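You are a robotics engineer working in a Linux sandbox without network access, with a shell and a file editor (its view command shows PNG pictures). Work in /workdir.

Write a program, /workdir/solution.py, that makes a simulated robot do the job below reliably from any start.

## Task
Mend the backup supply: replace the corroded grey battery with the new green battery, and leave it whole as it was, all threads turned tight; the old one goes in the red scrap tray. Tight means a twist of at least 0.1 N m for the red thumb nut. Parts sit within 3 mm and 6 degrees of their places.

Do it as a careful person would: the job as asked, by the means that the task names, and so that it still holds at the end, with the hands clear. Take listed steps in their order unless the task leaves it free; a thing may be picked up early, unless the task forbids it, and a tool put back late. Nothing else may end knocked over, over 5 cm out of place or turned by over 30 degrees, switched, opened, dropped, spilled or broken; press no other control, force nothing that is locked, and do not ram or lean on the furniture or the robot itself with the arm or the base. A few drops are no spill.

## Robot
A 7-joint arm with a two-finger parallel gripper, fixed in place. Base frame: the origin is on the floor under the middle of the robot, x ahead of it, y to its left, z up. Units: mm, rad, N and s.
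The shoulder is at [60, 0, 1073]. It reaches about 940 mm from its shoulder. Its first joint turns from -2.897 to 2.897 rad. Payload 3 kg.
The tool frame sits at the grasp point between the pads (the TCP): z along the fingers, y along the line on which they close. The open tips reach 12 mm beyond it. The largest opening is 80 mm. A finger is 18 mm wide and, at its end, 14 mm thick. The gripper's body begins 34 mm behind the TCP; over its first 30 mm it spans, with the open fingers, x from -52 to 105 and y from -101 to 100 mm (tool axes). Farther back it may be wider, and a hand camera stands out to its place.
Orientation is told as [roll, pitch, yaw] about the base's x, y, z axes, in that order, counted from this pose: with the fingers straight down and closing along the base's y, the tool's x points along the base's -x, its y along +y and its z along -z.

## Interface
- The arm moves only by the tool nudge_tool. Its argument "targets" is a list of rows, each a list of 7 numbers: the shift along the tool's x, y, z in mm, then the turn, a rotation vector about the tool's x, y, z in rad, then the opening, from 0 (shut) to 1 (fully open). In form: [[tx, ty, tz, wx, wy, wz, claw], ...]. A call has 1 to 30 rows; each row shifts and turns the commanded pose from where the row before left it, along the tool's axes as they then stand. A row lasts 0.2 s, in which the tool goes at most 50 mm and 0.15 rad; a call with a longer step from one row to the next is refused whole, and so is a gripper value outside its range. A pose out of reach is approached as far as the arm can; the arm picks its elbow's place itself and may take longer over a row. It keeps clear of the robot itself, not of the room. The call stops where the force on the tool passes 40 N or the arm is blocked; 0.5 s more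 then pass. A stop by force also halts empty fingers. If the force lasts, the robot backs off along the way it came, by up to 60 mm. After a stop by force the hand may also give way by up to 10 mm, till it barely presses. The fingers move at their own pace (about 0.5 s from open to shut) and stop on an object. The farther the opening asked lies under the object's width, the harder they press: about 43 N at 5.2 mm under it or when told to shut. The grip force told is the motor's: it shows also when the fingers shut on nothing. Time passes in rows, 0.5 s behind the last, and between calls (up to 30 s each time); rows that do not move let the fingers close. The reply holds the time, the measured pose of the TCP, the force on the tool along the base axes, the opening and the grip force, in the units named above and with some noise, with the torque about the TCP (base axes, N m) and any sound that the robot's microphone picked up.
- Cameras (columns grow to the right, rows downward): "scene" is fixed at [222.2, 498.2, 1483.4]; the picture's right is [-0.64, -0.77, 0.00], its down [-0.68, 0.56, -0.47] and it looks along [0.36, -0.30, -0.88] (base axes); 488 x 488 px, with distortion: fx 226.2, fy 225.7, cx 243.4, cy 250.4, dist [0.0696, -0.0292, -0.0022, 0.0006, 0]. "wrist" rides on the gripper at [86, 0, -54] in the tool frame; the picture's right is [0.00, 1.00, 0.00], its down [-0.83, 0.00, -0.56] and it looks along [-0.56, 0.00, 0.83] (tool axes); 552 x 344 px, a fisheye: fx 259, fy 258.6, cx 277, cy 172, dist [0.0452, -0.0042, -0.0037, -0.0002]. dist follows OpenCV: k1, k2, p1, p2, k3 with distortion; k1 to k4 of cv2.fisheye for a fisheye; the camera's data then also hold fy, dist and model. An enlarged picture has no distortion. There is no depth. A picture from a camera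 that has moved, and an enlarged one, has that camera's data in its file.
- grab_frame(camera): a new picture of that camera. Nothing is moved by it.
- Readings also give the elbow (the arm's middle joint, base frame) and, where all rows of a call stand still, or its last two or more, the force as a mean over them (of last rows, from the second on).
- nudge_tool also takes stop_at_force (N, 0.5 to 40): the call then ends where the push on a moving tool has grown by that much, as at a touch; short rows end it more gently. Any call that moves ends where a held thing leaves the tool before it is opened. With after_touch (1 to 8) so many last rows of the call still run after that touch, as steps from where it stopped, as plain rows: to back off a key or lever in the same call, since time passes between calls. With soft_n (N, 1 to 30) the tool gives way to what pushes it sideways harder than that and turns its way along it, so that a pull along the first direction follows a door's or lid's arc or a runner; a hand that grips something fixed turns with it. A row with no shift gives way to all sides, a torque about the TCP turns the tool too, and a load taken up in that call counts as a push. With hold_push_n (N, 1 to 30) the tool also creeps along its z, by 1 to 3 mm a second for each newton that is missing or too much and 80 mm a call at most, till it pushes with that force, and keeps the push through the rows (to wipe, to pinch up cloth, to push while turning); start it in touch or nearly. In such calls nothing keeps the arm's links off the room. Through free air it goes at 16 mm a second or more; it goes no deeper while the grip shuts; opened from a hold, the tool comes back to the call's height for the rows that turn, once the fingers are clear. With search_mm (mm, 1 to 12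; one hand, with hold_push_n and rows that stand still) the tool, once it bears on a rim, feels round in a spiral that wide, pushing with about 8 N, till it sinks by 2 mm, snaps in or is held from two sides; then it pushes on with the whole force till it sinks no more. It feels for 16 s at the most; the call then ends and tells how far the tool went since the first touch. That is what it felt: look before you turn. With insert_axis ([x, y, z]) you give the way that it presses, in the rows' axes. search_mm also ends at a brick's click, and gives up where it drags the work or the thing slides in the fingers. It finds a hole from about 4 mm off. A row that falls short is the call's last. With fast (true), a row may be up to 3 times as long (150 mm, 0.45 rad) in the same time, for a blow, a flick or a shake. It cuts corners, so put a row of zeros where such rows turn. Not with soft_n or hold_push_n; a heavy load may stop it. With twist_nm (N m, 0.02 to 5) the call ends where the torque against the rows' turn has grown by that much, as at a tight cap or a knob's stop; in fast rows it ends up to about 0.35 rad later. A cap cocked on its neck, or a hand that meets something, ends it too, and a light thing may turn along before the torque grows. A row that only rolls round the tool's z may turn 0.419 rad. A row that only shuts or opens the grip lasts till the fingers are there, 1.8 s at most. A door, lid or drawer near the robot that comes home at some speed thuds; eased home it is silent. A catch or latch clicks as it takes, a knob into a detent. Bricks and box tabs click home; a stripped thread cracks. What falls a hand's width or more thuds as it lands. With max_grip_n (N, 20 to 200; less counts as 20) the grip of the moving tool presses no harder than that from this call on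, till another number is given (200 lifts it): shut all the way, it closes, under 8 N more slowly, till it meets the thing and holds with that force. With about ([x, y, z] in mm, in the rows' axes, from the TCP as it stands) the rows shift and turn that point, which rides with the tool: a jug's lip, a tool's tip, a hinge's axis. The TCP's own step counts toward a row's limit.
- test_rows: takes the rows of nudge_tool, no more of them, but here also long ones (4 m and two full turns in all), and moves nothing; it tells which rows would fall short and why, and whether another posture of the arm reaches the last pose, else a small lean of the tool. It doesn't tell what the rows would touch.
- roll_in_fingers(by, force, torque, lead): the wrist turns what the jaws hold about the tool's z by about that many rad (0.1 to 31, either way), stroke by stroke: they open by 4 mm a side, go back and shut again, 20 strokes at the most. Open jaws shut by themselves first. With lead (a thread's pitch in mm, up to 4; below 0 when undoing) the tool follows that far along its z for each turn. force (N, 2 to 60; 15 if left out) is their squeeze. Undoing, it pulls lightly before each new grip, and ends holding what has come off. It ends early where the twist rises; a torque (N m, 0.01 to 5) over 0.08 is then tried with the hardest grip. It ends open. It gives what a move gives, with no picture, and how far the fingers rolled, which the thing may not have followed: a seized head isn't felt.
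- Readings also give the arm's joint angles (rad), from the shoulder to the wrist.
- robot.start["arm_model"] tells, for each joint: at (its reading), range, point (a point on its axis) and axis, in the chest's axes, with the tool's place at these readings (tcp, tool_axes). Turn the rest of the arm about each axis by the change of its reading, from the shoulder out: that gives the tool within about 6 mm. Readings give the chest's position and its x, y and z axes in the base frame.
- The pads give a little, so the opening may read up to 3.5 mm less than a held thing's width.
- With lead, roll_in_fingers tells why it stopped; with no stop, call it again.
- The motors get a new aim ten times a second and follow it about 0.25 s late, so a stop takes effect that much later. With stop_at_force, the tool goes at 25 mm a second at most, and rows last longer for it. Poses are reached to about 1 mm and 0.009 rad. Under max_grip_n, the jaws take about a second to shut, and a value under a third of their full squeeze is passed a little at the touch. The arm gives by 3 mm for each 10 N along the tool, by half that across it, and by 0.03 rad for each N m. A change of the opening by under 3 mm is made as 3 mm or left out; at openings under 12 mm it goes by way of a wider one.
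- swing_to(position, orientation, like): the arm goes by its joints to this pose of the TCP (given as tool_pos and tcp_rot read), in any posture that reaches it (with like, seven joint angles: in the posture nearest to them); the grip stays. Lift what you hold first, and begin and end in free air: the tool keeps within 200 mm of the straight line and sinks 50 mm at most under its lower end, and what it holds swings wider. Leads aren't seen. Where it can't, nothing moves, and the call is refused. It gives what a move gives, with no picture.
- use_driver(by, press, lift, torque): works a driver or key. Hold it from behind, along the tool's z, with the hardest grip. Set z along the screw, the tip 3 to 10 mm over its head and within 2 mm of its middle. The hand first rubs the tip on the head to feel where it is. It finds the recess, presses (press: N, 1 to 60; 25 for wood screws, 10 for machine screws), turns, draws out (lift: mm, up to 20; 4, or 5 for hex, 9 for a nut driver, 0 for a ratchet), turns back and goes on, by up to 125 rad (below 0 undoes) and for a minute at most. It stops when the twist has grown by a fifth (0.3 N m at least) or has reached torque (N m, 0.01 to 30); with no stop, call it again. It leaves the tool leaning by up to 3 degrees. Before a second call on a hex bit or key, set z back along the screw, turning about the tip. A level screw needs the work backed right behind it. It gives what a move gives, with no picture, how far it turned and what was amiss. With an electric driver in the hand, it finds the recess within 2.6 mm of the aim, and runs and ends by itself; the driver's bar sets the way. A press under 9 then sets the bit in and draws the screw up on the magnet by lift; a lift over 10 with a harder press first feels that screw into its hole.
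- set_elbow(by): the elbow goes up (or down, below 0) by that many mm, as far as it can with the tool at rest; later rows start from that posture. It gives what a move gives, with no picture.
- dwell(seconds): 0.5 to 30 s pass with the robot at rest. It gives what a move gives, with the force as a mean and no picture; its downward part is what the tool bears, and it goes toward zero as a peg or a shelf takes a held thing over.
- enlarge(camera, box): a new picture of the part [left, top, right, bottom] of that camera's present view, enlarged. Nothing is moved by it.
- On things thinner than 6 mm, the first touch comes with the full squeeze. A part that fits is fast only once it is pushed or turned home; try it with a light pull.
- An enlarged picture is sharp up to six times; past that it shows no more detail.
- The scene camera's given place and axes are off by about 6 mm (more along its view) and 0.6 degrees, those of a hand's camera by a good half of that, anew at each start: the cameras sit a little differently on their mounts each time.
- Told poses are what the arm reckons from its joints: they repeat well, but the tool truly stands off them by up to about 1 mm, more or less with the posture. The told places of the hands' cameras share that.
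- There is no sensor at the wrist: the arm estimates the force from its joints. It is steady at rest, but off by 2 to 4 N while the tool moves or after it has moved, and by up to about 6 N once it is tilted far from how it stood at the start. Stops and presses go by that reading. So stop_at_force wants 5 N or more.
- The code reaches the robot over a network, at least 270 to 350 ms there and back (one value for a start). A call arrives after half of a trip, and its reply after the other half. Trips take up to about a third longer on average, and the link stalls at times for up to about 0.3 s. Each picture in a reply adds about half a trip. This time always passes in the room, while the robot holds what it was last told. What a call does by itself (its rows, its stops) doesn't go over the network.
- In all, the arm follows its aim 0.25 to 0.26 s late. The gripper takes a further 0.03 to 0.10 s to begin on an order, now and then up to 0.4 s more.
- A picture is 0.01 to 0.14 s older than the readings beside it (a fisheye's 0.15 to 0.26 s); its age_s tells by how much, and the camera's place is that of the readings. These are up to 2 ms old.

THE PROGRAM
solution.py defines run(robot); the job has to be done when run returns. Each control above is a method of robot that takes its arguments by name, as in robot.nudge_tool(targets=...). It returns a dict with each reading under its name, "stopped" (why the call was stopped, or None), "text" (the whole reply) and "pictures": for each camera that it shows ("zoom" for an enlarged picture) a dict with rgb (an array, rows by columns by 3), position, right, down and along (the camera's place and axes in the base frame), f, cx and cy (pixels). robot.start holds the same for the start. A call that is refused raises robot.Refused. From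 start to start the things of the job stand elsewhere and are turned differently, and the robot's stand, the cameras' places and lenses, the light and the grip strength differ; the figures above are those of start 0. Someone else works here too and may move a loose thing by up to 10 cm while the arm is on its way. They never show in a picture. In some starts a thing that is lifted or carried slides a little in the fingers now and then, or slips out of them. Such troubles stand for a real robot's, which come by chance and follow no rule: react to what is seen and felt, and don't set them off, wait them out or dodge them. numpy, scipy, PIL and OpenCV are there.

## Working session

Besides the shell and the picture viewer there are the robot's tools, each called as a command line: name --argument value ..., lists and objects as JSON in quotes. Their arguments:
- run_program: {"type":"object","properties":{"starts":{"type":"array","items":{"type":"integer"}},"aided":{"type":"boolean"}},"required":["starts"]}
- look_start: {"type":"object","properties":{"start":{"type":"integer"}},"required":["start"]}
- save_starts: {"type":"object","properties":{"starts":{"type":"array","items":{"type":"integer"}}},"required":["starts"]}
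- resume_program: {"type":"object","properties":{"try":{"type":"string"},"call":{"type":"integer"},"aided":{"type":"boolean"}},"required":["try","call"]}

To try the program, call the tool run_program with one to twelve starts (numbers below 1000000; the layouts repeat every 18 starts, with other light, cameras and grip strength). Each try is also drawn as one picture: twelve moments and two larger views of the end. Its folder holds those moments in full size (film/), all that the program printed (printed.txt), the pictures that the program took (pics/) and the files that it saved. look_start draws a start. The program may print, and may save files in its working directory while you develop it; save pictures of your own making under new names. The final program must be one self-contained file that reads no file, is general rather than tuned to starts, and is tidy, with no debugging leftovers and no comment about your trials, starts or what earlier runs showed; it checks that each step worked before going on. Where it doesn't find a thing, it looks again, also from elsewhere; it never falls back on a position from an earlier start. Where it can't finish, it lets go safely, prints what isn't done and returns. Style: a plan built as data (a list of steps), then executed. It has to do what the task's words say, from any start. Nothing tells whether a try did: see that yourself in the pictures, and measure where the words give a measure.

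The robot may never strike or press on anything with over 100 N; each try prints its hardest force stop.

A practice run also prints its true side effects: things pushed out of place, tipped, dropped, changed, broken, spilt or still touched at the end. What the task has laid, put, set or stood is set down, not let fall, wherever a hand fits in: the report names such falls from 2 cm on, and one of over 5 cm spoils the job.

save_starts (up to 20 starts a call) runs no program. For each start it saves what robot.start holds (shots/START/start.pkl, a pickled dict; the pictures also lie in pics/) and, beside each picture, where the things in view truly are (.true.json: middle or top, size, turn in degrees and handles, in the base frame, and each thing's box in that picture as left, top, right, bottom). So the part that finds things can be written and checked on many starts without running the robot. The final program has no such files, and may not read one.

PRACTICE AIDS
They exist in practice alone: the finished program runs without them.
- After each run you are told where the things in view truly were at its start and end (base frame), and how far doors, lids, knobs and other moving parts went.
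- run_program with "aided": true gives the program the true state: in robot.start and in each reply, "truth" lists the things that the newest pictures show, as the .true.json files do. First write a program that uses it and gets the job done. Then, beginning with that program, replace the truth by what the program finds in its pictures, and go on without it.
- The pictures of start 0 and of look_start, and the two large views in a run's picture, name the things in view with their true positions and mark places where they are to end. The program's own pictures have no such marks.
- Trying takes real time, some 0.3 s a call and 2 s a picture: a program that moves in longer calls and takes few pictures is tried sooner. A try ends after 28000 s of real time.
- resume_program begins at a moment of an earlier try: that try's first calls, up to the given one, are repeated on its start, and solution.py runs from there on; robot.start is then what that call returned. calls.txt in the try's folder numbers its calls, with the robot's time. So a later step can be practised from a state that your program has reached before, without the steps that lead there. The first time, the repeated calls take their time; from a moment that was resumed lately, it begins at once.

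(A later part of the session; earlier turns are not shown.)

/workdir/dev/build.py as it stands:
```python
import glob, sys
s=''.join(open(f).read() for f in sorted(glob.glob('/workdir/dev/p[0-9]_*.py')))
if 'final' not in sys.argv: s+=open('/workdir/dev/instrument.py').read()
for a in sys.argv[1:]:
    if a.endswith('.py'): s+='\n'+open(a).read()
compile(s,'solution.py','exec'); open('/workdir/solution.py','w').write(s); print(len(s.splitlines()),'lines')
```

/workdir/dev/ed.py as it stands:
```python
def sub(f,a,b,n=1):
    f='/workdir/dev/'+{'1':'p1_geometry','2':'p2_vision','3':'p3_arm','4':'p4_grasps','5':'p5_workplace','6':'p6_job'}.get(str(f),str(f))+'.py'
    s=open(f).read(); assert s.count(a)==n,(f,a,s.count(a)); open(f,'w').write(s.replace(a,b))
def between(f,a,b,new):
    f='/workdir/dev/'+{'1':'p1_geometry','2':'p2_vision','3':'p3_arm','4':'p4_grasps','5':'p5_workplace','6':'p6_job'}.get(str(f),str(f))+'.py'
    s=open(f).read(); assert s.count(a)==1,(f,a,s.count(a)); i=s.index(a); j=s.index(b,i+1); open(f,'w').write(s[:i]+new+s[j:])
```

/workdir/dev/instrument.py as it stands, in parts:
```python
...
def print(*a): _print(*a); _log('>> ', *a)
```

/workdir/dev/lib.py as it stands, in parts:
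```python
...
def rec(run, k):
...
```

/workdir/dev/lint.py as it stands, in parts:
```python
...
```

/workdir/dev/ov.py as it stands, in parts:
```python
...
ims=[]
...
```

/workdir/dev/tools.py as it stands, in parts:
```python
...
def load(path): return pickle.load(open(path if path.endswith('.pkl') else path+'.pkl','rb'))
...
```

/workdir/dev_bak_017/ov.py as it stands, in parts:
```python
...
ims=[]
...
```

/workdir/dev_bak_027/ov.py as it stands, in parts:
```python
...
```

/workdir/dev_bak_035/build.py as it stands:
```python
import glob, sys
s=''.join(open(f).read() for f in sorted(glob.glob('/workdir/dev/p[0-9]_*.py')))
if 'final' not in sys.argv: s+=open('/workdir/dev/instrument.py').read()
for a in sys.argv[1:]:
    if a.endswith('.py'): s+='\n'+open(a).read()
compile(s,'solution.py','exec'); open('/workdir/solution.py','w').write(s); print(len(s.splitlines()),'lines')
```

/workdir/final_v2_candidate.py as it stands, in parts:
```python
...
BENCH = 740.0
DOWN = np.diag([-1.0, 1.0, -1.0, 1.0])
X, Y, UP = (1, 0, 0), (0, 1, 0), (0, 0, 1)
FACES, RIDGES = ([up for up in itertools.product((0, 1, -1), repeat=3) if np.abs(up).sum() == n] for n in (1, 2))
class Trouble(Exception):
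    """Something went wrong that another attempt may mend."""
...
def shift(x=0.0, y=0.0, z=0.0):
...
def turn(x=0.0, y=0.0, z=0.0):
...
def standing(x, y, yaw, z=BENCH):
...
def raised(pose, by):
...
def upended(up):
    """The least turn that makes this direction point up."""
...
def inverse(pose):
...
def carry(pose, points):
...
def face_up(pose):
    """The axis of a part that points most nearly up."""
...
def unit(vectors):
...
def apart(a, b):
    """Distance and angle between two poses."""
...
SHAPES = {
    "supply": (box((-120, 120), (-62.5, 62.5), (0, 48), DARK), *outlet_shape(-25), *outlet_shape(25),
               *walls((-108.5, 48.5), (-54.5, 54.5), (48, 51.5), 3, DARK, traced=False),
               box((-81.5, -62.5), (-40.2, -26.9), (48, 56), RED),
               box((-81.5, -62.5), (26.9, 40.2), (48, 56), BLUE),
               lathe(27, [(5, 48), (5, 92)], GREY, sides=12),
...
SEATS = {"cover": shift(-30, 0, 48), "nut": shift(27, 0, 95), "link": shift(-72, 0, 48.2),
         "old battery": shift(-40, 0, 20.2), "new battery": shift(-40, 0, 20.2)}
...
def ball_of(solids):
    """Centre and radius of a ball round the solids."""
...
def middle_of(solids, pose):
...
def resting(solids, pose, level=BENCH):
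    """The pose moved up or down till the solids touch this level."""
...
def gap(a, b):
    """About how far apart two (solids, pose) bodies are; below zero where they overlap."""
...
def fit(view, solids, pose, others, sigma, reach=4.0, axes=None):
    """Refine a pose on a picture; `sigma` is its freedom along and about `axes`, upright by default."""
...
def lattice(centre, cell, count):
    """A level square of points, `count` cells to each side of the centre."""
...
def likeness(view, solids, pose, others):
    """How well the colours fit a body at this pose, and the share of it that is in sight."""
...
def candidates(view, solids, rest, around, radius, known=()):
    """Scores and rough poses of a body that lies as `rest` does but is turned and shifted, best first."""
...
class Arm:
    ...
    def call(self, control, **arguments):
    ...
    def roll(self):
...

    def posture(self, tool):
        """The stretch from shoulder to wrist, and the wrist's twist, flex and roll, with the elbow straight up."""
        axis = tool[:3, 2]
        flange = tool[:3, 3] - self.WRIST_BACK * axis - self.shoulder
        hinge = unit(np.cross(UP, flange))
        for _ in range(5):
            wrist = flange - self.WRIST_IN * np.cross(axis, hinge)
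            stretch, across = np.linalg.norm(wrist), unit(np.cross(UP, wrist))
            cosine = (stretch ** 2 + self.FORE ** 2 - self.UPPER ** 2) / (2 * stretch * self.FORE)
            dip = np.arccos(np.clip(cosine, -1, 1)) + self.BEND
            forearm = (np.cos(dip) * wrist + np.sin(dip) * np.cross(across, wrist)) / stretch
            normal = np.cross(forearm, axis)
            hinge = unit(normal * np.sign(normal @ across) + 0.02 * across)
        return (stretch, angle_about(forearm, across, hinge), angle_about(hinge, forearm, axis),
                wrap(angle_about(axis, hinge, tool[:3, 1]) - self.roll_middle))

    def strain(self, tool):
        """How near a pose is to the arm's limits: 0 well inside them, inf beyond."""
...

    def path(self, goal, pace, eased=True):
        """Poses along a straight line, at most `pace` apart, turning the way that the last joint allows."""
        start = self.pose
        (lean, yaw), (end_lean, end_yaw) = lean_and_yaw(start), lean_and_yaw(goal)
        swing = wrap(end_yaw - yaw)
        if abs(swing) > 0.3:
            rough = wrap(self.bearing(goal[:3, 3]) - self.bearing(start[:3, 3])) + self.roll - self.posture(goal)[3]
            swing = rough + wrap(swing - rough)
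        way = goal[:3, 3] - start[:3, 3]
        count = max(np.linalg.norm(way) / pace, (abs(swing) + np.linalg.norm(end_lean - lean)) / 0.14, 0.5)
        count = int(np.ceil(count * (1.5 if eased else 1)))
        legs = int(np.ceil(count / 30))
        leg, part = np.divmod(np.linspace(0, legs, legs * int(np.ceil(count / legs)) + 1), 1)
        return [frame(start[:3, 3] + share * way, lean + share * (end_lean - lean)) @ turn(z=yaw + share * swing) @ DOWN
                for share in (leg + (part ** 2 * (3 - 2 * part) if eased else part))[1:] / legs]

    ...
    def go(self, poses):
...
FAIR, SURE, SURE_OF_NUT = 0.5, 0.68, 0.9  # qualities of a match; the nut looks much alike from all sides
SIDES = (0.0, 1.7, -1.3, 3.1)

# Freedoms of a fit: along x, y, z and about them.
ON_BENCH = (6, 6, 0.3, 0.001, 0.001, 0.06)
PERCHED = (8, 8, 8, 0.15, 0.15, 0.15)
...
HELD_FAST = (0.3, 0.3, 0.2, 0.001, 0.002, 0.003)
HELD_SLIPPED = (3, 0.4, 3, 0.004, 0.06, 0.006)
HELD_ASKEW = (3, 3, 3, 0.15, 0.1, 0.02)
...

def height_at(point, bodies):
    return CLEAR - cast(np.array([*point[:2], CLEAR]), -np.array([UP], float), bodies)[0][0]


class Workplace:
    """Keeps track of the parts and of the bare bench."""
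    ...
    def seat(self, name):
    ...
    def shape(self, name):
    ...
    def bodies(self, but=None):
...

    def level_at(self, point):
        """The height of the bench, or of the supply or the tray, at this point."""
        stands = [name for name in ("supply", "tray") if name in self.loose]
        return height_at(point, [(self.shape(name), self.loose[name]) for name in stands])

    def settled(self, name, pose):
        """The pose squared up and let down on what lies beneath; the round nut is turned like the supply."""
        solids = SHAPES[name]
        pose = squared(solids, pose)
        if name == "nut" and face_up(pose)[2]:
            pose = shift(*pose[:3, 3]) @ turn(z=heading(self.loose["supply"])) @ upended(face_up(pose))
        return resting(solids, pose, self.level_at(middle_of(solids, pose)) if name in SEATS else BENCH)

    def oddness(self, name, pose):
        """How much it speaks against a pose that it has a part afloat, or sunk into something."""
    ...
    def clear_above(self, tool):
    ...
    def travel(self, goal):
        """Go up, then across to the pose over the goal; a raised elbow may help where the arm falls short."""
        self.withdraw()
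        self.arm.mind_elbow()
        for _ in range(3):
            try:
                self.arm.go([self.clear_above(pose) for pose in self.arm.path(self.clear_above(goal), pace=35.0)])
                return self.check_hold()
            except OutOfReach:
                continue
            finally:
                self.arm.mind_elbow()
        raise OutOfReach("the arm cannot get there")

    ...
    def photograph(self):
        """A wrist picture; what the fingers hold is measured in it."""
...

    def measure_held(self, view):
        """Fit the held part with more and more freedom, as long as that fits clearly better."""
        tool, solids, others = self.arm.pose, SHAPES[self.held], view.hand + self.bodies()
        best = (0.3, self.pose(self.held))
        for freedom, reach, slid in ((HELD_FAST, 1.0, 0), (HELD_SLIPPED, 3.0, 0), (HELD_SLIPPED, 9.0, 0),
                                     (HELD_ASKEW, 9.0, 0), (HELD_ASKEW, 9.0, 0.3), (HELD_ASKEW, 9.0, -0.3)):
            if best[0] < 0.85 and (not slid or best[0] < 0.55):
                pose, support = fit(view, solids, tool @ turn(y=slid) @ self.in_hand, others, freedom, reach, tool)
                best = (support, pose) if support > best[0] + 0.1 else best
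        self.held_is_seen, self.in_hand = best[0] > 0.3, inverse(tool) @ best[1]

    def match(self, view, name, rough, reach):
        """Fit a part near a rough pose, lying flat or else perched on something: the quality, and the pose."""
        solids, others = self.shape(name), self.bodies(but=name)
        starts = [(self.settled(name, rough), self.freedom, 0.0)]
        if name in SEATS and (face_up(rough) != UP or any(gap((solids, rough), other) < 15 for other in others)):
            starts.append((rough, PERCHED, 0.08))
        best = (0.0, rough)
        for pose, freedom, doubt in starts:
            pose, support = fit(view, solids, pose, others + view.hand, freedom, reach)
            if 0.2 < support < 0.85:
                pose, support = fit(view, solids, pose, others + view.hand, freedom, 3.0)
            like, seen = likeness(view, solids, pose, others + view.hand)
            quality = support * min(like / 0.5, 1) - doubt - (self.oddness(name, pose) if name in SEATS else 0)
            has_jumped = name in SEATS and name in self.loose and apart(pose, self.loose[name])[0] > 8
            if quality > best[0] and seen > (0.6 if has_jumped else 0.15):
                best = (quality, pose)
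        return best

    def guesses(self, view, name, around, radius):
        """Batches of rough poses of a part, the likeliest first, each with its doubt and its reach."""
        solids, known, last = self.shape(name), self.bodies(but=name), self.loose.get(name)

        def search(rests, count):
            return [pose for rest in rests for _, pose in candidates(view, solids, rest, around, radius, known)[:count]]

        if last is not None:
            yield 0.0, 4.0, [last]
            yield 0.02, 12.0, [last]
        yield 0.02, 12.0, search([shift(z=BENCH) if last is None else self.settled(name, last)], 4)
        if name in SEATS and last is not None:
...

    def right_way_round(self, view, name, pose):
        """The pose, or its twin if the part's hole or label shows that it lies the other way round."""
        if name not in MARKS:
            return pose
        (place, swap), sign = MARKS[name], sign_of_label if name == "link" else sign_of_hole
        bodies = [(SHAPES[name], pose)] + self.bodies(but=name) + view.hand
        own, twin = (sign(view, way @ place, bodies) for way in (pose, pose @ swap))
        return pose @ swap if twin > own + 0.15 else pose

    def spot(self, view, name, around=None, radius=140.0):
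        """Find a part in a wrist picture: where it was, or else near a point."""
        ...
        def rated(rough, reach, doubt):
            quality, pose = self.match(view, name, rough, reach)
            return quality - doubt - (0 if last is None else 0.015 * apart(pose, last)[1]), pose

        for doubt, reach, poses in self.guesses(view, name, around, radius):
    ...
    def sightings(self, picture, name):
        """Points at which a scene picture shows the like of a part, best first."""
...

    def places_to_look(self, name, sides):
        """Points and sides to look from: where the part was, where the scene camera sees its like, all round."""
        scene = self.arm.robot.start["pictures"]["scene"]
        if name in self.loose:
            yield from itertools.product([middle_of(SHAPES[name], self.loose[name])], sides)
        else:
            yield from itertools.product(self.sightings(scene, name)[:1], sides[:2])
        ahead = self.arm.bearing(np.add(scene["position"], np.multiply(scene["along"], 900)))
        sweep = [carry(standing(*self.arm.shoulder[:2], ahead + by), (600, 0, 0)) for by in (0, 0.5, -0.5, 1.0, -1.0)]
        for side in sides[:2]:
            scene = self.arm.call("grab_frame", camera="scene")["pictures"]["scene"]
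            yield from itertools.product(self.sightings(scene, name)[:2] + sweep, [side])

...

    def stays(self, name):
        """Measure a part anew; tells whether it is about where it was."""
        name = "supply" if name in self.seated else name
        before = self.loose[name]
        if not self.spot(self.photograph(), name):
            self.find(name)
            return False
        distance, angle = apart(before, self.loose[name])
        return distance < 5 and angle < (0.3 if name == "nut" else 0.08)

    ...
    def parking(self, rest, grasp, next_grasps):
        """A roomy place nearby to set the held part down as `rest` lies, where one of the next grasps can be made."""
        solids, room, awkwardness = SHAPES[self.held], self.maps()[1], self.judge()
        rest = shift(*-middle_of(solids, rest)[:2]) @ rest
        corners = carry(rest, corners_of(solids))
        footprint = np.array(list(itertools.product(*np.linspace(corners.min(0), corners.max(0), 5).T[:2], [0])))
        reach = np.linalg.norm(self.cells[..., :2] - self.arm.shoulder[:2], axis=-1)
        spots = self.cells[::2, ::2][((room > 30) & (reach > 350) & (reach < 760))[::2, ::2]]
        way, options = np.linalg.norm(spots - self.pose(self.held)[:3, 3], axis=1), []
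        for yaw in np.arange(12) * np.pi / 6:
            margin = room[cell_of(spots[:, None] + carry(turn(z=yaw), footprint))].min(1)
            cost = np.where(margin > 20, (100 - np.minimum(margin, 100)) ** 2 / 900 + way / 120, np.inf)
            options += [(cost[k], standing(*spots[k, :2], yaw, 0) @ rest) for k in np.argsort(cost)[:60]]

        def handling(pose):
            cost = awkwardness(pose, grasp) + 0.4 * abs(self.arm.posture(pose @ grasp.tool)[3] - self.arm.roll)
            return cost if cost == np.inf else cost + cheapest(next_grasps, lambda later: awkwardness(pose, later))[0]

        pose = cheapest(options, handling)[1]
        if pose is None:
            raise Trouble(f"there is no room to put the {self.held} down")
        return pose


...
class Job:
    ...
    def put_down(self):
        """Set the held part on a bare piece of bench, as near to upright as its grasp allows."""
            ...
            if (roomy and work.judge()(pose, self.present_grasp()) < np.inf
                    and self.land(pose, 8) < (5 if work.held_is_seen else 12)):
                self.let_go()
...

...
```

```bash
cd /workdir && python3 dev/ev.py 37 82 208 300 | cut -c1-175 | head -75; grep -n "out of reach" runs/037_start85/log.txt | head -2 | cut -c200-520; grep "#5[0-4][0-9] " runs/037_start85/log.txt | grep -v picture | sed 's/.*t[0-9.]* \(nudge\|set_e\)/\1/; s/{.*} -> /-> /; s/F\[.*j357/j357/' | cut -c1-110 | head -40
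```

```text
   #211 nudge {saf: 6.0 n: 12 o: 0} -> [857.2 248.1 789.9] [-0.005 0.407 -2.878] F[-1.9 -1.3 -0.7] w43.0 TOUCH
    landed -0.21 over
   #218 p42 tray 4.0 q 0.79 [857.3 247.4 740.1|0.0 0.0 -45.0] err 1.3 0.4 0.4 yaw 0.0 tilt 0
   #219 p43 old battery 4.0 q 0.85 [859.0 248.1 744.1|0.0 -0.0 15.1] err 2.0 0.1 0.4 yaw 0.1 tilt 0
== put the new battery in (call 219, t 782.2)
    grasp new battery [-0.0 -0.0 43.0|0.0 -0.0 -0.0] w43 posture [641.01  -0.     0.8   -0.09] (0.3s)
   #222 p44 new battery 4.0 q 0.93 [526.8 552.9 740.0|-0.0 -0.0 99.9] err 0.9 0.9 0.3 yaw -0.1 tilt 0
   #224 p45 new battery 4.0 q 0.88 [526.6 553.2 740.1|0.0 0.0 99.9] err 0.6 1.2 0.4 yaw -0.1 tilt 0
    #231 p46 held new battery seen True sups 87 tool in part [-0.4 -0.5 42.3|-0.0 -0.3 0.1] err 1.7 0.1 0.9 yaw -0.4 tilt 0
   #231 p46 supply 12.868489604120525 q 0.73 [628.6 329.1 740.1|-0.0 -0.0 -37.5] err 1.6 0.1 0.6 yaw 0.5 tilt 0
    #233 p47 held new battery seen True sups 90 tool in part [-0.5 -0.6 42.3|-0.0 -0.4 0.1] err 0.8 0.1 0.5 yaw -0.4 tilt 0
   #233 p47 supply 12.868489604120525 q 0.78 [645.6 315.7 740.0|-0.0 -0.0 -37.5] err 18.6 -13.3 0.5 yaw 0.5 tilt 0
    #238 p48 held new battery seen True sups 90 tool in part [-0.6 -0.4 42.5|-0.0 -0.4 0.2] err 1.4 0.4 0.2 yaw 0.2 tilt 0
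   #238 p48 supply 12.868489604120525 q 0.84 [628.5 328.8 739.9|-0.0 -0.0 -37.6] err 1.5 -0.2 0.4 yaw 0.4 tilt 0
    #242 p49 held new battery seen True sups 89 tool in part [-0.6 -0.6 42.4|-0.0 -0.4 0.2] err 1.2 0.2 0.1 yaw 0.2 tilt 0
   #242 p49 supply 12.868489604120525 q 0.74 [628.9 329.1 740.0|-0.0 -0.0 -37.4] err 1.9 0.1 0.5 yaw 0.6 tilt 0
    #244 p50 held new battery seen True sups 90 tool in part [-0.5 -0.4 42.3|-0.0 -0.4 0.1] err 1.1 -0.2 0.6 yaw -0.3 tilt 1
   #244 p50 supply 12.868489604120525 q 0.83 [645.9 315.5 740.1|-0.0 -0.0 -37.6] err 18.9 -13.5 0.6 yaw 0.4 tilt 0
    #248 p51 held new battery seen True sups 85/80/79/80 tool in part [-0.5 -0.5 42.6|-0.0 -0.4 0.2] err 1.6 0.7 0.8 yaw -0.2 tilt 0
   #248 p51 supply 12.868489604120525 q 0.82 [628.6 329.0 739.8|-0.0 -0.0 -37.6] err 1.5 0.0 0.3 yaw 0.4 tilt 0
    #251 p52 held new battery seen True sups 88 tool in part [-0.2 -0.8 42.6|-0.0 -0.4 0.1] err 1.2 -0.3 0.6 yaw 0.2 tilt 0
   #251 p52 supply 4.0 q 0.80 [628.8 328.8 740.0|-0.0 -0.0 -37.5] err 1.8 -0.2 0.5 yaw 0.5 tilt 0
    #253 p53 held new battery seen True sups 86 tool in part [-0.3 -0.4 42.4|-0.0 -0.4 0.1] err 1.5 0.9 0.7 yaw 0.3 tilt 0
   #253 p53 supply 12.868489604120525 q 0.81 [646.1 315.3 740.0|-0.0 -0.0 -37.6] err 19.1 -13.7 0.5 yaw 0.4 tilt 0
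>>  Tried to put the new battery in, but the new battery cannot be lined up with its seat.
== put the new battery in (call 255, t 853.0)
    #259 p54 held new battery seen True sups 85 tool in part [-0.3 -0.5 42.6|-0.0 -0.4 0.2] err 1.5 0.8 0.1 yaw -0.3 tilt 0
   #259 p54 supply 12.868489604120525 q 0.82 [628.6 329.1 739.9|-0.0 -0.0 -37.6] err 1.6 0.1 0.4 yaw 0.4 tilt 0
    #263 p55 held new battery seen True sups 88 tool in part [-0.6 -0.3 42.6|-0.0 -0.5 0.2] err 1.4 0.3 0.9 yaw 0.1 tilt 0
   #263 p55 supply 12.868489604120525 q 0.78 [628.5 329.0 740.0|-0.0 -0.0 -37.5] err 1.5 -0.0 0.5 yaw 0.5 tilt 0
    #265 p56 held new battery seen True sups 90 tool in part [-0.6 -0.6 42.6|-0.0 -0.5 0.1] err 1.3 0.3 0.3 yaw -0.3 tilt 0
   #265 p56 supply 12.868489604120525 q 0.79 [645.7 315.8 740.0|-0.0 -0.0 -37.5] err 18.7 -13.2 0.5 yaw 0.5 tilt 0
    #270 p57 held new battery seen True sups 89 tool in part [-0.5 -0.4 42.6|-0.0 -0.5 0.2] err 0.8 0.1 0.8 yaw -0.4 tilt 0
   #270 p57 supply 12.868489604120525 q 0.83 [628.3 328.8 739.9|-0.0 -0.0 -37.6] err 1.3 -0.2 0.4 yaw 0.4 tilt 0
    #274 p58 held new battery seen True sups 86 tool in part [-0.6 -0.4 42.7|-0.0 -0.5 0.1] err 0.8 0.7 0.2 yaw -0.5 tilt 0
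   #274 p58 supply 4.0 q 0.74 [628.6 329.0 740.1|-0.0 -0.0 -37.4] err 1.6 0.0 0.6 yaw 0.6 tilt 0
    #276 p59 held new battery seen True sups 90 tool in part [-0.5 -0.2 42.7|-0.0 -0.5 0.1] err 1.3 0.3 1.0 yaw -0.5 tilt 0
   #276 p59 supply 12.868489604120525 q 0.80 [645.8 315.6 739.9|-0.0 -0.0 -37.5] err 18.8 -13.4 0.4 yaw 0.5 tilt 0
    #281 p60 held new battery seen True sups 89 tool in part [-0.6 -0.7 42.8|-0.0 -0.5 0.1] err 1.3 0.3 0.6 yaw 0.3 tilt 0
   #281 p60 supply 12.868489604120525 q 0.82 [628.6 329.0 739.9|-0.0 -0.0 -37.5] err 1.6 0.0 0.4 yaw 0.5 tilt 0
>>  Tried to put the new battery in, but the new battery cannot be lined up with its seat.
    parking new battery [580.0 120.0 740.0|0.0 0.0 -60.0] room 120 (2.0s)
>>  DROP new battery at [606.9 292.7 872.2|-0.1 -0.0 -42.5] in supply [4.9 -42.0 132.2|-0.1 -0.0 -4.9]
>>  Tried to put the new battery in, but the part has slipped out of the fingers.
   #291 p61 new battery 5.265001143118304 q 0.92 [575.5 215.8 788.4|-175.9 90.0 -30.4] err 0.9 0.8 0.4 yaw -175.4 tilt 90
    spot new battery True [575.4 215.7 788.4|179.1 90.0 -35.6] (7.2s)
== put the new battery in (call 291, t 902.8)
    grasp new battery [-10.0 -0.0 39.8|0.0 -36.0 -0.0] w43 posture [556.17  -1.39   0.95   0.35] (0.3s)
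   #297 p62 new battery 4.0 q 0.88 [574.3 216.0 788.3|-128.8 90.0 16.4] err -0.2 1.0 0.3 yaw -128.6 tilt 90
   #299 p63 new battery 4.0 q 0.56 [574.5 215.7 788.1|-6.2 90.0 139.3] err -0.1 0.6 0.1 yaw -5.7 tilt 90
    spot new battery True [574.5 215.7 788.1|-6.2 90.0 139.3] (12.8s)
.09, -0.29]  {'out of reach, approached as far as the arm can': "row 5 (row 5: the arm would meet the robot's body; short by 13.0 mm and 0.07 rad)"}
.09, -0.29]  {'out of reach, approached as far as the arm can': "row 2 (row 2: the arm would meet the robot's body; short by 5.0 mm and 0.035 rad)"}
set_e -> [376.7, 478.2, 961.8] [0.009, -0.007, 0.543] j357 [-1.61, -1.11, 1.13]  
set_e -> [376.8, 478.1, 961.7] [0.007, -0.007, 0.543] j357 [-1.61, -1.12, 1.13]  
nudge -> [354.8, 475.1, 960.3] [-0.002, 0.0, -0.372] j357 [-1.64, -1.02, 2.04]  
set_e -> [354.8, 475.2, 960.2] [-0.002, 0.002, -0.37] j357 [-1.64, -1.02, 2.04]  
set_e -> [354.8, 475.2, 960.2] [-0.002, 0.002, -0.37] j357 [-1.64, -1.02, 2.04]  
nudge -> [365.0, 476.8, 960.6] [0.007, -0.004, 0.079] j357 [-1.57, -1.18, 1.64]  {'out of reach, approached as
set_e -> [364.9, 476.8, 960.7] [0.005, -0.005, 0.077] j357 [-1.61, -1.1, 1.61]  
nudge -> [370.9, 477.5, 961.4] [0.009, -0.01, 0.33] j357 [-1.56, -1.19, 1.38]  {'out of reach, approached as f
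set_e -> [370.9, 477.5, 961.5] [0.009, -0.01, 0.328] j357 [-1.61, -1.11, 1.35]  
nudge -> [376.4, 477.4, 962.1] [0.007, -0.009, 0.515] j357 [-1.56, -1.19, 1.18]  {'out of reach, approached as
set_e -> [376.3, 477.5, 961.7] [0.007, -0.009, 0.513] j357 [-1.61, -1.11, 1.16]  
set_e -> [376.4, 477.5, 961.8] [0.007, -0.009, 0.513] j357 [-1.61, -1.11, 1.16]  
nudge -> [381.5, 477.9, 963.0] [0.005, -0.016, 0.709] j357 [-1.62, -1.11, 0.95]  {'out of reach, approached as
set_e -> [381.5, 477.9, 962.9] [0.005, -0.016, 0.709] j357 [-1.62, -1.11, 0.95]  
nudge -> [386.4, 478.5, 962.9] [0.002, -0.015, 0.911] j357 [-1.61, -1.12, 0.74]  {'out of reach, approached as
set_e -> [386.6, 478.4, 962.8] [0.0, -0.016, 0.909] j357 [-1.61, -1.12, 0.74]  
nudge -> [390.8, 478.1, 963.2] [-0.002, -0.019, 1.084] j357 [-1.61, -1.13, 0.57]  {'out of reach, approached a
set_e -> [390.7, 478.2, 963.2] [-0.002, -0.019, 1.082] j357 [-1.61, -1.13, 0.57]  
set_e -> [390.7, 478.2, 963.2] [-0.002, -0.019, 1.082] j357 [-1.61, -1.13, 0.57]  
nudge -> [371.3, 418.2, 960.2] [0.002, -0.004, 0.931] j357 [-1.53, -1.11, 0.73]  
set_e -> [370.8, 418.1, 960.0] [0.002, -0.002, 0.932] j357 [-1.83, -0.37, 0.26]  
set_e -> [371.1, 417.9, 959.8] [0.002, -0.002, 0.932] j357 [-1.83, -0.37, 0.26]  
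nudge -> [445.8, 432.7, 960.2] [0.0, -0.002, 2.627] j357 [-1.79, -0.85, -1.24]  
set_e -> [445.6, 432.9, 960.2] [0.0, -0.002, 2.627] j357 [-1.88, -0.7, -1.32]  
set_e -> [445.7, 432.8, 960.2] [0.0, -0.002, 2.627] j357 [-1.88, -0.71, -1.32]  
nudge -> [399.9, 454.4, 960.1] [-0.002, 0.004, 1.129] j357 [-1.82, -0.75, 0.3]  
nudge -> [354.8, 476.3, 960.1] [0.002, -0.003, -0.369] j357 [-1.61, -1.08, 2.07]  
set_e -> [355.0, 476.3, 960.0] [0.0, -0.005, -0.367] j357 [-1.61, -1.08, 2.07]  
set_e -> [355.0, 476.3, 960.0] [0.0, -0.004, -0.367] j357 [-1.61, -1.08, 2.07]  
nudge -> [628.3, 390.5, 882.6] [-0.002, 0.005, -0.028] j357 [-1.85, -1.2, 1.19]  
set_e -> [628.3, 390.4, 882.7] [-0.002, 0.004, -0.028] j357 [-1.85, -1.2, 1.2]  
nudge -> [628.3, 390.4, 882.7] [-0.002, 0.004, -0.028] j357 [-1.85, -1.2, 1.2]  {'mean force': [-0.75, 0.68, 0
set_e -> [628.3, 390.4, 882.7] [-0.002, 0.004, -0.028] j357 [-1.85, -1.2, 1.2]  
nudge -> [584.5, 363.4, 959.8] [-0.002, -0.002, 0.607] j357 [-1.66, -1.18, 0.63]  
set_e -> [584.5, 364.1, 959.7] [0.0, -0.002, 0.606] j357 [-2.05, -0.7, 0.43]  
set_e -> [584.6, 363.5, 959.7] [-0.002, -0.002, 0.606] j357 [-2.1, -0.66, 0.4]  
nudge -> [659.0, 355.5, 959.5] [-0.002, -0.005, 2.309] j357 [-1.87, -1.01, -1.28]  
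set_e -> [659.2, 355.5, 959.6] [-0.002, -0.005, 2.307] j357 [-1.92, -0.96, -1.3]  
set_e -> [659.4, 355.2, 959.6] [-0.002, -0.005, 2.307] j357 [-1.96, -0.91, -1.31]  
nudge -> [623.7, 390.5, 959.7] [0.002, 0.0, 0.806] j357 [-1.86, -1.01, 0.31]  
```

```bash
cd /workdir && python3 dev/ov.py 2 1.4 37.82:47,46 >/dev/null; sed -n '/picture 47 /,/#234/p' runs/037_start82/log.txt | grep "match" | cut -c7-150; python3 - <<'EOF'
import glob,re,os
out=[]
for d in sorted(glob.glob('/workdir/runs/0[23]*_start*')):
    if not os.path.exists(d+'/log.txt'): continue
    J=[(abs(float(m[2])),int(m[1])) for m in re.finditer(r'#(\d+) t.* j357 \[([-\d.]+),',open(d+'/log.txt').read())]
    if J and max(J)[0]>0.9: out.append((d[-11:],max(J),sum(j>0.9 for j,_ in J),[n for j,n in J if j>0.9][0]))
print(*out,sep='\n')
EOF
```

```text
match supply reach 4.0 q 0.71 sups 71/71 [630.0 327.7 740.0|-0.0 -0.0 -37.5] moved 1.98 err 3.0 -1.3 0.5 yaw 0.5 tilt 0 (0.1s)
match supply reach 12.868489604120525 q 0.71 sups 61/71 [630.0 327.7 740.0|0.0 -0.0 -37.5] moved 16.09 err 3.0 -1.3 0.5 yaw 0.5 tilt 0 (0.1s)
match supply reach 12.868489604120525 q 0.71 sups 61/71 [630.0 327.7 740.0|0.0 -0.0 -37.5] moved 16.09 err 3.0 -1.3 0.5 yaw 0.5 tilt 0 (0.1s)
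match supply reach 12.868489604120525 q 0.68 sups 29/68 [628.4 329.0 740.0|-0.0 -0.0 -37.5] moved 16.22 err 1.4 -0.0 0.5 yaw 0.5 tilt 0 (0.1s)
match supply reach 12.868489604120525 q 0.68 sups 39/68 [628.4 329.0 740.0|0.0 -0.0 -37.5] moved 16.23 err 1.4 -0.0 0.5 yaw 0.5 tilt 0 (0.1s)
match supply reach 12.868489604120525 q 0.78 sups 79/78 [645.6 315.7 740.0|-0.0 -0.0 -37.5] moved 3.59 err 18.6 -13.3 0.5 yaw 0.5 tilt 0 (0.1s)
match supply reach 12.868489604120525 q 0.52 sups 52/52 [616.0 338.4 740.0|0.0 -0.0 -37.6] moved 1.50 err -11.0 9.4 0.5 yaw 0.4 tilt 0 (0.1s)
('/026_start1', (1.21, 28), 7, 23)
('/026_start8', (1.14, 33), 3, 32)
('027_start24', (1.34, 31), 5, 28)
('027_start27', (1.32, 37), 7, 32)
('027_start29', (1.01, 30), 6, 25)
('027_start30', (0.99, 33), 5, 29)
('028_start37', (1.21, 31), 7, 26)
('028_start38', (0.91, 37), 1, 37)
('028_start39', (1.24, 487), 6, 79)
('028_start40', (1.12, 54), 11, 30)
('028_start42', (1.31, 28), 5, 25)
('028_start43', (1.3, 39), 24, 36)
('029_start44', (1.16, 31), 3, 30)
('029_start45', (2.52, 315), 63, 27)
('029_start47', (1.02, 33), 6, 29)
('029_start48', (0.97, 29), 4, 26)
('031_start45', (1.32, 33), 9, 28)
('031_start49', (1.49, 27), 7, 22)
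('031_start50', (1.06, 140), 3, 138)
('031_start53', (2.75, 181), 27, 168)
('031_start55', (1.21, 35), 7, 30)
('032_start58', (1.07, 31), 6, 27)
('032_start60', (1.32, 28), 5, 25)
('032_start61', (1.29, 30), 5, 27)
('032_start62', (1.17, 38), 4, 21)
('032_start63', (1.33, 30), 7, 25)
('032_start65', (1.01, 33), 5, 29)
('032_start66', (0.99, 30), 5, 27)
('033_start68', (1.44, 38), 7, 33)
('033_start71', (1.44, 30), 8, 27)
('035_start73', (1.18, 33), 6, 29)
('035_start76', (1.06, 35), 6, 30)
('035_start78', (1.31, 38), 9, 34)
('035_start79', (1.28, 35), 20, 34)
('036_start80', (1.16, 31), 4, 30)
('036_start81', (1.34, 37), 7, 32)
('037_start83', (1.02, 37), 5, 33)
('037_start84', (0.98, 30), 5, 27)
('037_start85', (2.1, 541), 69, 478)
('037_start88', (1.02, 774), 2, 645)
```

View /workdir/pics/m.png

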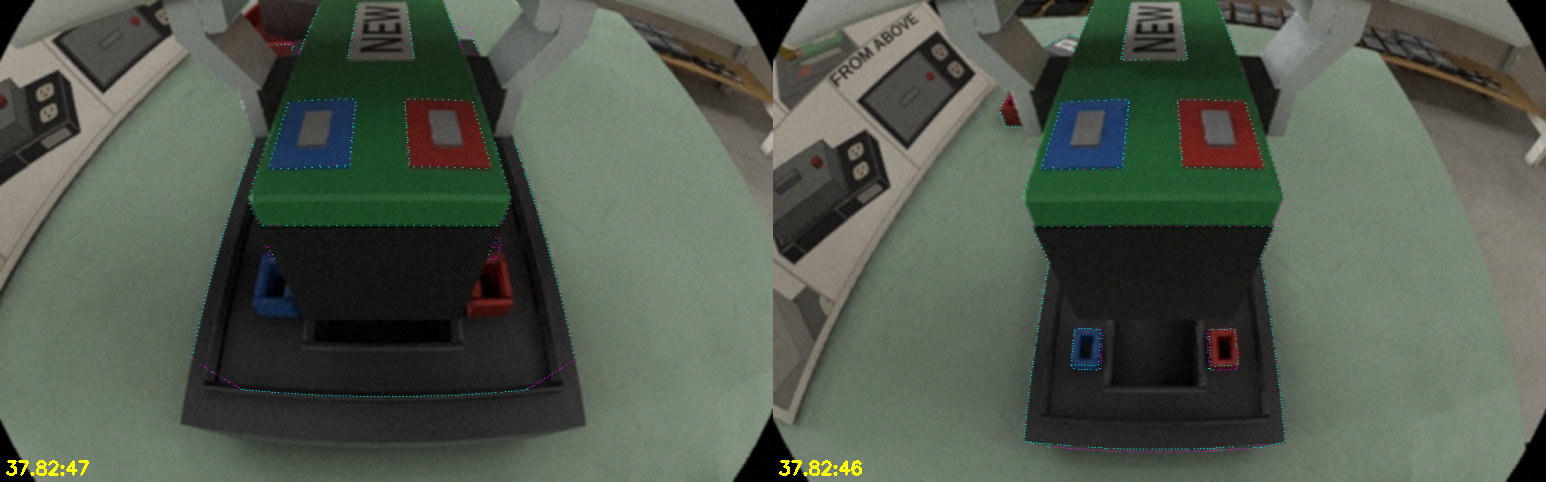

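```bash
cd /workdir && python3 - <<'EOF'
import re
for d,a,b in (('037_start85',455,492),('031_start53',163,198)):
    print(d)
    for l in open('/workdir/runs/'+d+'/log.txt'):
        m=re.match(r'\s+#(\d+) t\S+ (\w+) .*-> (\[.*?\]) (\[.*?\]) .* j357 (\[.*?\])(.*)',l)
        if m and a<=int(m[1])<=b and "'n': 1," not in l: print(m[1],m[2],m[3],m[4],m[5],'REACH' if 'reach' in m[6] else '')
EOF
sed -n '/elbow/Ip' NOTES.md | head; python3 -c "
import pickle;S=pickle.load(open('/workdir/shots/0/start.pkl','rb'));print(S['arm_model']['range'],S['joint angles'])"
```

```text
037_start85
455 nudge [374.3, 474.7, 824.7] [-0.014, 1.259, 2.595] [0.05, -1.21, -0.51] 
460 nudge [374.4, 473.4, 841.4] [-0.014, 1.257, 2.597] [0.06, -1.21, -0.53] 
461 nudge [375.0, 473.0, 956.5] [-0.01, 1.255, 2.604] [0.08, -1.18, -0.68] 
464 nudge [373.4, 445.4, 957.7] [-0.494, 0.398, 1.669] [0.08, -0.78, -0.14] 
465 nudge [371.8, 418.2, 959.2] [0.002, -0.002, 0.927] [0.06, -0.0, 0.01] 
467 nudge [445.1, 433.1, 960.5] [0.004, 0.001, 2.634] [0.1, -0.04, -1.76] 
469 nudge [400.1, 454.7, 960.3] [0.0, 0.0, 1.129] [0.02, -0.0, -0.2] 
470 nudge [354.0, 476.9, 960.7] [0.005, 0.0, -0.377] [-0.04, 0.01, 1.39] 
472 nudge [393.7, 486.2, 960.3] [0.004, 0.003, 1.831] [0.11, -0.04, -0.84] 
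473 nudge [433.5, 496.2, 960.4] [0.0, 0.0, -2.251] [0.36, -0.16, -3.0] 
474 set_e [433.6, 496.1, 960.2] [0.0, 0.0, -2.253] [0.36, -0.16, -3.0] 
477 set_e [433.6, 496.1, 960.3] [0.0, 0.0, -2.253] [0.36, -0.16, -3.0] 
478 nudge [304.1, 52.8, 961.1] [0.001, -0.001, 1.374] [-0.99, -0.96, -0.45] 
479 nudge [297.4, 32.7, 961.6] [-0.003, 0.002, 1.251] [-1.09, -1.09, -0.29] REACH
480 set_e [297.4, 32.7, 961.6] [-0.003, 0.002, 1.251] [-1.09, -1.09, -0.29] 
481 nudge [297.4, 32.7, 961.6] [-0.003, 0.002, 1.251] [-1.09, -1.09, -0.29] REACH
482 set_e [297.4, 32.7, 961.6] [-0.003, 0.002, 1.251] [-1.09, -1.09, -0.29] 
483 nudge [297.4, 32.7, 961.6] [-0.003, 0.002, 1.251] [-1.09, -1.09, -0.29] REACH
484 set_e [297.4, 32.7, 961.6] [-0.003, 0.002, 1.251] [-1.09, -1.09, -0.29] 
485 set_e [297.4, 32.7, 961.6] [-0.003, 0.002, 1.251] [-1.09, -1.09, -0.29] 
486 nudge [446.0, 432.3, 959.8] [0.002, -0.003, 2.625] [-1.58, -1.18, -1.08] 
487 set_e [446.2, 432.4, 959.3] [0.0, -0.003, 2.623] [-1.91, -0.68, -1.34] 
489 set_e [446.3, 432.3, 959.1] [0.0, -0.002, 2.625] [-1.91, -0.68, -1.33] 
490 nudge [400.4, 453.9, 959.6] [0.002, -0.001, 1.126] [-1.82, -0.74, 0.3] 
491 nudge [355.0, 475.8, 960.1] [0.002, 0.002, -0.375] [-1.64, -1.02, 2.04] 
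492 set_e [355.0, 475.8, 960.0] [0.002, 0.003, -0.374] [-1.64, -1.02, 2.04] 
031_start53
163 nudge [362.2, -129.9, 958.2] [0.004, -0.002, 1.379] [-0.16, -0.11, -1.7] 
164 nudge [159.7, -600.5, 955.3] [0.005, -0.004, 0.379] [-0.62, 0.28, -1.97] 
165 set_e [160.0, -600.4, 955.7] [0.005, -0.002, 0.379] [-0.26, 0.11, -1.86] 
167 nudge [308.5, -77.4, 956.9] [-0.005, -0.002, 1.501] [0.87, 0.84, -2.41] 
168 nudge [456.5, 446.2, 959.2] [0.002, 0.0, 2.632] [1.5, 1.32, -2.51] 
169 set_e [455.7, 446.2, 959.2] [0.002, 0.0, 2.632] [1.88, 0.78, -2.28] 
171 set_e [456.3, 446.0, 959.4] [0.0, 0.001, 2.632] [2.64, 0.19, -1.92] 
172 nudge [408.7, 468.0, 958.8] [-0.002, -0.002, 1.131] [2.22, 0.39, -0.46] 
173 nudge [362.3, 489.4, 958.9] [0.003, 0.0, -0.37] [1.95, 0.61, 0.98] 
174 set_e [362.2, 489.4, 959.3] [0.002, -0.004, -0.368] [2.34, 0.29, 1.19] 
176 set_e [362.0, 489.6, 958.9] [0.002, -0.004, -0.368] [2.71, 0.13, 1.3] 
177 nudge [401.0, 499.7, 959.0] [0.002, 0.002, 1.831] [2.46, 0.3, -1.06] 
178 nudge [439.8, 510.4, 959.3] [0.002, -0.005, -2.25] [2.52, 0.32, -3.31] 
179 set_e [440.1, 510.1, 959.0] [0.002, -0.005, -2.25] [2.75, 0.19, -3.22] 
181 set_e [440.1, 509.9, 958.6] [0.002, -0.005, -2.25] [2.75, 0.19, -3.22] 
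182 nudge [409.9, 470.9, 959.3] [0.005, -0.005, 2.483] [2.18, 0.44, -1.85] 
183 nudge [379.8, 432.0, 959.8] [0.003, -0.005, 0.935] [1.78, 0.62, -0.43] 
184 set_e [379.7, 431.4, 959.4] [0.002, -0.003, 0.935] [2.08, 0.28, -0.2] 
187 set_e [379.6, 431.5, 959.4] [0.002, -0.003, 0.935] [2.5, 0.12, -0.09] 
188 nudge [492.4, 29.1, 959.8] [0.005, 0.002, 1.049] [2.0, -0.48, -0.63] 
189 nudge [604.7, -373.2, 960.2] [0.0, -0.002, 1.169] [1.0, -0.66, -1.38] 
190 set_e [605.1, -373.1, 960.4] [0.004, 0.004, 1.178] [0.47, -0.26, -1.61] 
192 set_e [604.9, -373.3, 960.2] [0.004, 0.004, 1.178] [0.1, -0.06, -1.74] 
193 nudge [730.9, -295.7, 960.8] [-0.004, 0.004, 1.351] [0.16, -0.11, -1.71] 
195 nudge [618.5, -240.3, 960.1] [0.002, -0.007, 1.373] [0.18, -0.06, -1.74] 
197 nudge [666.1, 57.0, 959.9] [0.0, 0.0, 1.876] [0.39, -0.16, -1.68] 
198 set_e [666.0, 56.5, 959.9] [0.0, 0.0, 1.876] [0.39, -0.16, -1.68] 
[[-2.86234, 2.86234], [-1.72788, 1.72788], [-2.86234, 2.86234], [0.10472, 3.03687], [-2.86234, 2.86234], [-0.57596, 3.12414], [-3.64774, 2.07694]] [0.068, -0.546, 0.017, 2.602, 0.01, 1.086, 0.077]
```

```bash
cd /workdir && cat > /tmp/e5.py <<'EOF'
exec(open('/workdir/dev/ed.py').read())
# arm
sub(3,'''    def posture(self, tool):
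''','''    def radius(self, points):
        return np.linalg.norm((points - self.shoulder)[..., :2], axis=-1)

    def posture(self, tool):
''')
sub(3,'''    def path(self, goal''','''    def skirting(self, poses):
        """The poses, moved outward where they cut in close to the shoulder."""
        radii = self.radius(np.array(poses)[:, :3, 3])
        return [shift(*unit((pose[:3, 3] - self.shoulder) * [1, 1, 0]) * short) @ pose
                for pose, short in zip(poses, np.maximum(min(radii[0], radii[-1], 450) - radii, 0))]

    def path(self, goal''')
sub(5,'''                self.arm.go([self.clear_above(pose) for pose in self.arm.path(self.clear_above(goal), pace=35.0)])
''','''                way = self.arm.skirting(self.arm.path(self.clear_above(goal), pace=35.0))
                self.arm.go([self.clear_above(pose) for pose in way])
''')
# levels
between(5,'''    def level_at(self''','''    def settled(self''','')
sub(5,'''        return resting(solids, pose, self.level_at(middle_of(solids, pose)) if name in SEATS else BENCH)''',
'''        return resting(solids, pose, height_at(middle_of(solids, pose), self.bodies(but=name) if name in SEATS else []))''')
sub(5,'''def height_at(point, bodies):
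''','''def height_at(point, bodies):
    """The height of the bench at this point, or of the body that stands there."""
''')
between(5,'''    def measure_held(self''','''    def right_way_round(''','''    def measure_held(self, view):
        """Fit the held part with more and more freedom, as long as that fits clearly better."""
        tool, solids, last = self.arm.pose, SHAPES[self.held], self.pose(self.held)
        slid = [tool @ turn(y=angle) @ self.in_hand for angle in (0.3, -0.3)]
        slid += [raised(last, -share * ball_of(solids)[1]) for share in (0.25, 0.5)]
        best = (0.3, last)
        for rough, freedom, reach in [(last, HELD_FAST, 1.0), (last, HELD_SLIPPED, 3.0), (last, HELD_SLIPPED, 9.0),
                                      *((rough, HELD_ASKEW, 9.0) for rough in [last] + slid)]:
            if best[0] < (0.85 if rough is last else 0.55):
                pose, support = fit(view, solids, rough, view.hand + self.bodies(), freedom, reach, tool)
                best = (support, pose) if support > best[0] + 0.1 else best
        self.held_is_seen, self.in_hand = best[0] > 0.3, inverse(tool) @ best[1]

    def surprise(self, name, pose):
        """How much it speaks against a pose that it is not where the part was."""
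        distance, angle = apart(pose, self.loose.get(name, pose))
        return distance / 5000 + 0.015 * angle + 0.15 * (name in self.confirmed and (distance > 8 or angle > 0.5))

    def match(self, view, name, rough, reach):
        """Fit a part near a rough pose, lying flat or else perched on something: the quality, and the pose."""
        solids, others = self.shape(name), self.bodies(but=name)
        starts = [(self.settled(name, rough), self.freedom, 0.0)]
        if name in SEATS and (face_up(rough) != UP or any(gap((solids, rough), other) < 15 for other in others)):
            starts.append((rough, PERCHED, 0.08))
        best = (0.0, rough)
        for pose, freedom, doubt in starts:
            pose, support = fit(view, solids, pose, others + view.hand, freedom, reach)
            if 0.2 < support < 0.85:
                pose, support = fit(view, solids, pose, others + view.hand, freedom, 3.0)
            like, seen = likeness(view, solids, pose, others + view.hand)
            quality = support * min(like / 0.5, 1) - doubt - (self.oddness(name, pose) if name in SEATS else 0)
            is_tracked = name in self.confirmed and apart(pose, self.loose[name])[0] < 8
            if quality > best[0] and seen > (0.6 if name in SEATS and not is_tracked else 0.15):
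                best = (quality, pose)
        return best

    def guesses(self, view, name, around, radius):
        """Batches of rough poses of a part, the likeliest first, each with its doubt and its reach."""
        solids, known, last = self.shape(name), self.bodies(but=name), self.loose.get(name)

        def search(rests, count):
            return [pose for rest in rests for _, pose in candidates(view, solids, rest, around, radius, known)[:count]]

        if last is not None:
            yield 0.0, 4.0, [last]
            yield 0.02, 12.0, [last]
        yield 0.02, 12.0, search([shift(z=BENCH) if last is None else self.settled(name, last)], 4)
        if name in SEATS and last is not None:
            yield 0.02, 12.0, [self.seat(name)]
            near = {BENCH} | {round(height_at(spot, known)) for spot in lattice(around, 30, 1).reshape(-1, 3)}
            decks = {round(height_at(spot, known)) for spot in carry(self.loose["supply"], DECKS)}
            for ups, levels in ((FACES, near), (FACES, decks - near), (RIDGES, near)):
                yield 0.08, 12.0, search([resting(solids, upended(up), level) for up in ups for level in levels], 2)

''')
sub(5,'''SIDES = (0.0, 1.7, -1.3, 3.1)
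''','''SIDES = (0.0, 1.7, -1.3, 3.1)
DECKS = ((60, 0, 0), (0, 15, 0))  # points of the supply under the level faces that a fallen part may lie on
''')
sub(5,'''            return quality - doubt - (0 if last is None else 0.015 * apart(pose, last)[1]), pose
''','''            return quality - doubt - self.surprise(name, pose), pose
''')
between(5,'''    def places_to_look(self''','''    def stays(self''','''    def sweep(self, start):
        """This point, then again and again the nearest point of the bench that is well away from those before."""
        left, spots = np.abs(self.arm.radius(self.cells) - 580) < 180, np.array([start])
        while len(spots):
            point = spots[np.linalg.norm(spots - start, axis=1).argmin()]
            yield point
            left &= np.linalg.norm((self.cells - point)[..., :2], axis=-1) > 230
            spots = self.cells[left & (self.bare > 0.6 * self.seen)]

    def places_to_look(self, name, sides):
        """Points and sides to look from: where the part was, where the scene camera sees its like, all round."""
        scene = self.arm.robot.start["pictures"]["scene"]
        if name in self.loose:
            start = middle_of(SHAPES[name], self.loose[name])
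            yield from itertools.product([start], sides)
        else:
            start = np.add(scene["position"], np.multiply(scene["along"], 850))
            yield from itertools.product(self.sightings(scene, name)[:1], sides[:2])
        for side in sides[:2]:
            scene = self.arm.call("grab_frame", camera="scene")["pictures"]["scene"]
            yield from ((point, side) for point in itertools.chain(self.sightings(scene, name)[:2], self.sweep(start)))

    def vantage(self, point, side=0.0):
        """A pose that shows this point of the bench from this side, beside what the fingers hold."""
        bearing = self.arm.bearing(point) - (0.3 if self.held else 0)
        over = standing(*self.arm.shoulder[:2], bearing, BENCH + 220) @ shift(np.clip(self.arm.radius(point), 400, 740))
        return over @ turn(z=side) @ shift(-50) @ DOWN

    def find(self, name, first_side=0):
        for point, side in self.places_to_look(name, np.roll(SIDES, -first_side)):
            if self.arm.strain(self.vantage(point, side)) < np.inf:
                with contextlib.suppress(OutOfReach):
                    self.travel(self.vantage(point, side))
                if self.spot(self.photograph(), name, point, 260.0):
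                    return
        raise Trouble(f"the {name} is not found")

''')
sub(5,'''        reach = np.linalg.norm(self.cells[..., :2] - self.arm.shoulder[:2], axis=-1)
''','''        reach = self.arm.radius(self.cells)
''')
sub(6,"(5 if work.held_is_seen else 12)","(5 if work.held_is_seen else 40)")
EOF
python3 /tmp/e5.py && python3 dev/build.py final && python3 dev/lint.py && cat > /tmp/q.py <<'EOF'
exec(open('/workdir/dev/lib.py').read())
import types,time
v,b,dd=rec('/workdir/runs/037_start83',28); w=Workplace(types.SimpleNamespace(pose=dd['tool']))
for key,val in dd['before'].items(): setattr(w,key,val)
p0=w.pose(w.held); w.measure_held(v); print(w.held_is_seen, np.round(middle_of(SHAPES[w.held],w.pose(w.held))-[x for x in dd['truth'] if 'corroded' in x['name']][0]['centre'],1))
for k in (47,50,53,56,59):
    v,b,dd=rec('/workdir/runs/037_start82',k); w=Workplace(None)
    for key,val in dd['before'].items(): setattr(w,key,val)
    v.hand.append(b['new battery']); p0=w.loose['supply']; t=time.process_time(); print(k,w.spot(v,'supply'),apart(p0,w.loose['supply']),time.process_time()-t)
EOF
python3 /tmp/q.py; timeout 400 python3 dev/respot.py "37.86:nut:10<10,12<10,100<10" "37.86:cover:145<140,140<140"
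```

```text
1723 lines
undefined set() attrs set()
unused []
long []
True [ 0.2 -0.1 -0.9]
47 True (np.float64(1.9819011842771104), np.float64(0.0011845260907001134)) 0.7483575829999999
50 True (np.float64(0.49009852906809553), np.float64(0.0014923070252680748)) 0.7544498610000001
53 True (np.float64(2.3447760095335273), np.float64(0.0011522168627570836)) 2.706436473
56 True (np.float64(1.9646256571255443), np.float64(0.0017181353323188857)) 0.6994934769999999
59 True (np.float64(2.116637795886211), np.float64(0.0027526496401487155)) 0.7204540599999998
037_start86 10 nut True q 1.00 err 1.4 tilt 0/0 yaw -50 (19s)
037_start86 12 nut True q 1.00 err 1.6 tilt 0/0 yaw -50 (19s)
037_start86 100 nut False q 0.00  (14s)
037_start86 145 cover True q 0.71 err 2.2 tilt 171/171 yaw -1 (45s)
037_start86 140 cover False q 0.54  (46s)
```

```bash
cd /workdir && cat > /tmp/q.py <<'EOF'
exec(open('/workdir/dev/lib.py').read())
v,b,dd=rec('/workdir/runs/037_start86',100); w=Workplace(None)
for key,val in dd['before'].items(): setattr(w,key,val)
print('switch taken for nut:',w.spot(v,'nut',np.array([540,380,740.]),260.))
EOF
python3 /tmp/q.py & (timeout 280 python3 dev/fake.py 3 move:nut:150 2>&1 | tail -3; timeout 250 python3 dev/fake.py 8 slip:link:1:2 2>&1 | tail -3); wait; python3 dev/build.py dev/drops.py
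```

```text
switch taken for nut: False
MOVED nut
Done: the new battery is in, the supply is closed, and the old battery is in the scrap tray.
3 calls 178 cpu 51 {'cover': np.float64(0.4), 'nut': np.float64(0.2), 'link': np.float64(0.1), 'old battery': np.float64(264.4), 'new battery': np.float64(0.2)} 38.0 {'nut': 2, 'cover': 2, 'link': 2, 'old battery': 1, 'new battery': 1}
LIMIT 115 [ 4.814e+02 -1.010e+00 -1.300e-01  1.620e+00] 0.8368938655845168
Done: the new battery is in, the supply is closed, and the old battery is in the scrap tray.
8 calls 190 cpu 24 {'cover': np.float64(0.3), 'nut': np.float64(0.2), 'link': np.float64(0.1), 'old battery': np.float64(333.3), 'new battery': np.float64(0.1)} 38.0 {'nut': 2, 'cover': 2, 'link': 3, 'old battery': 1, 'new battery': 1}
1827 lines
```

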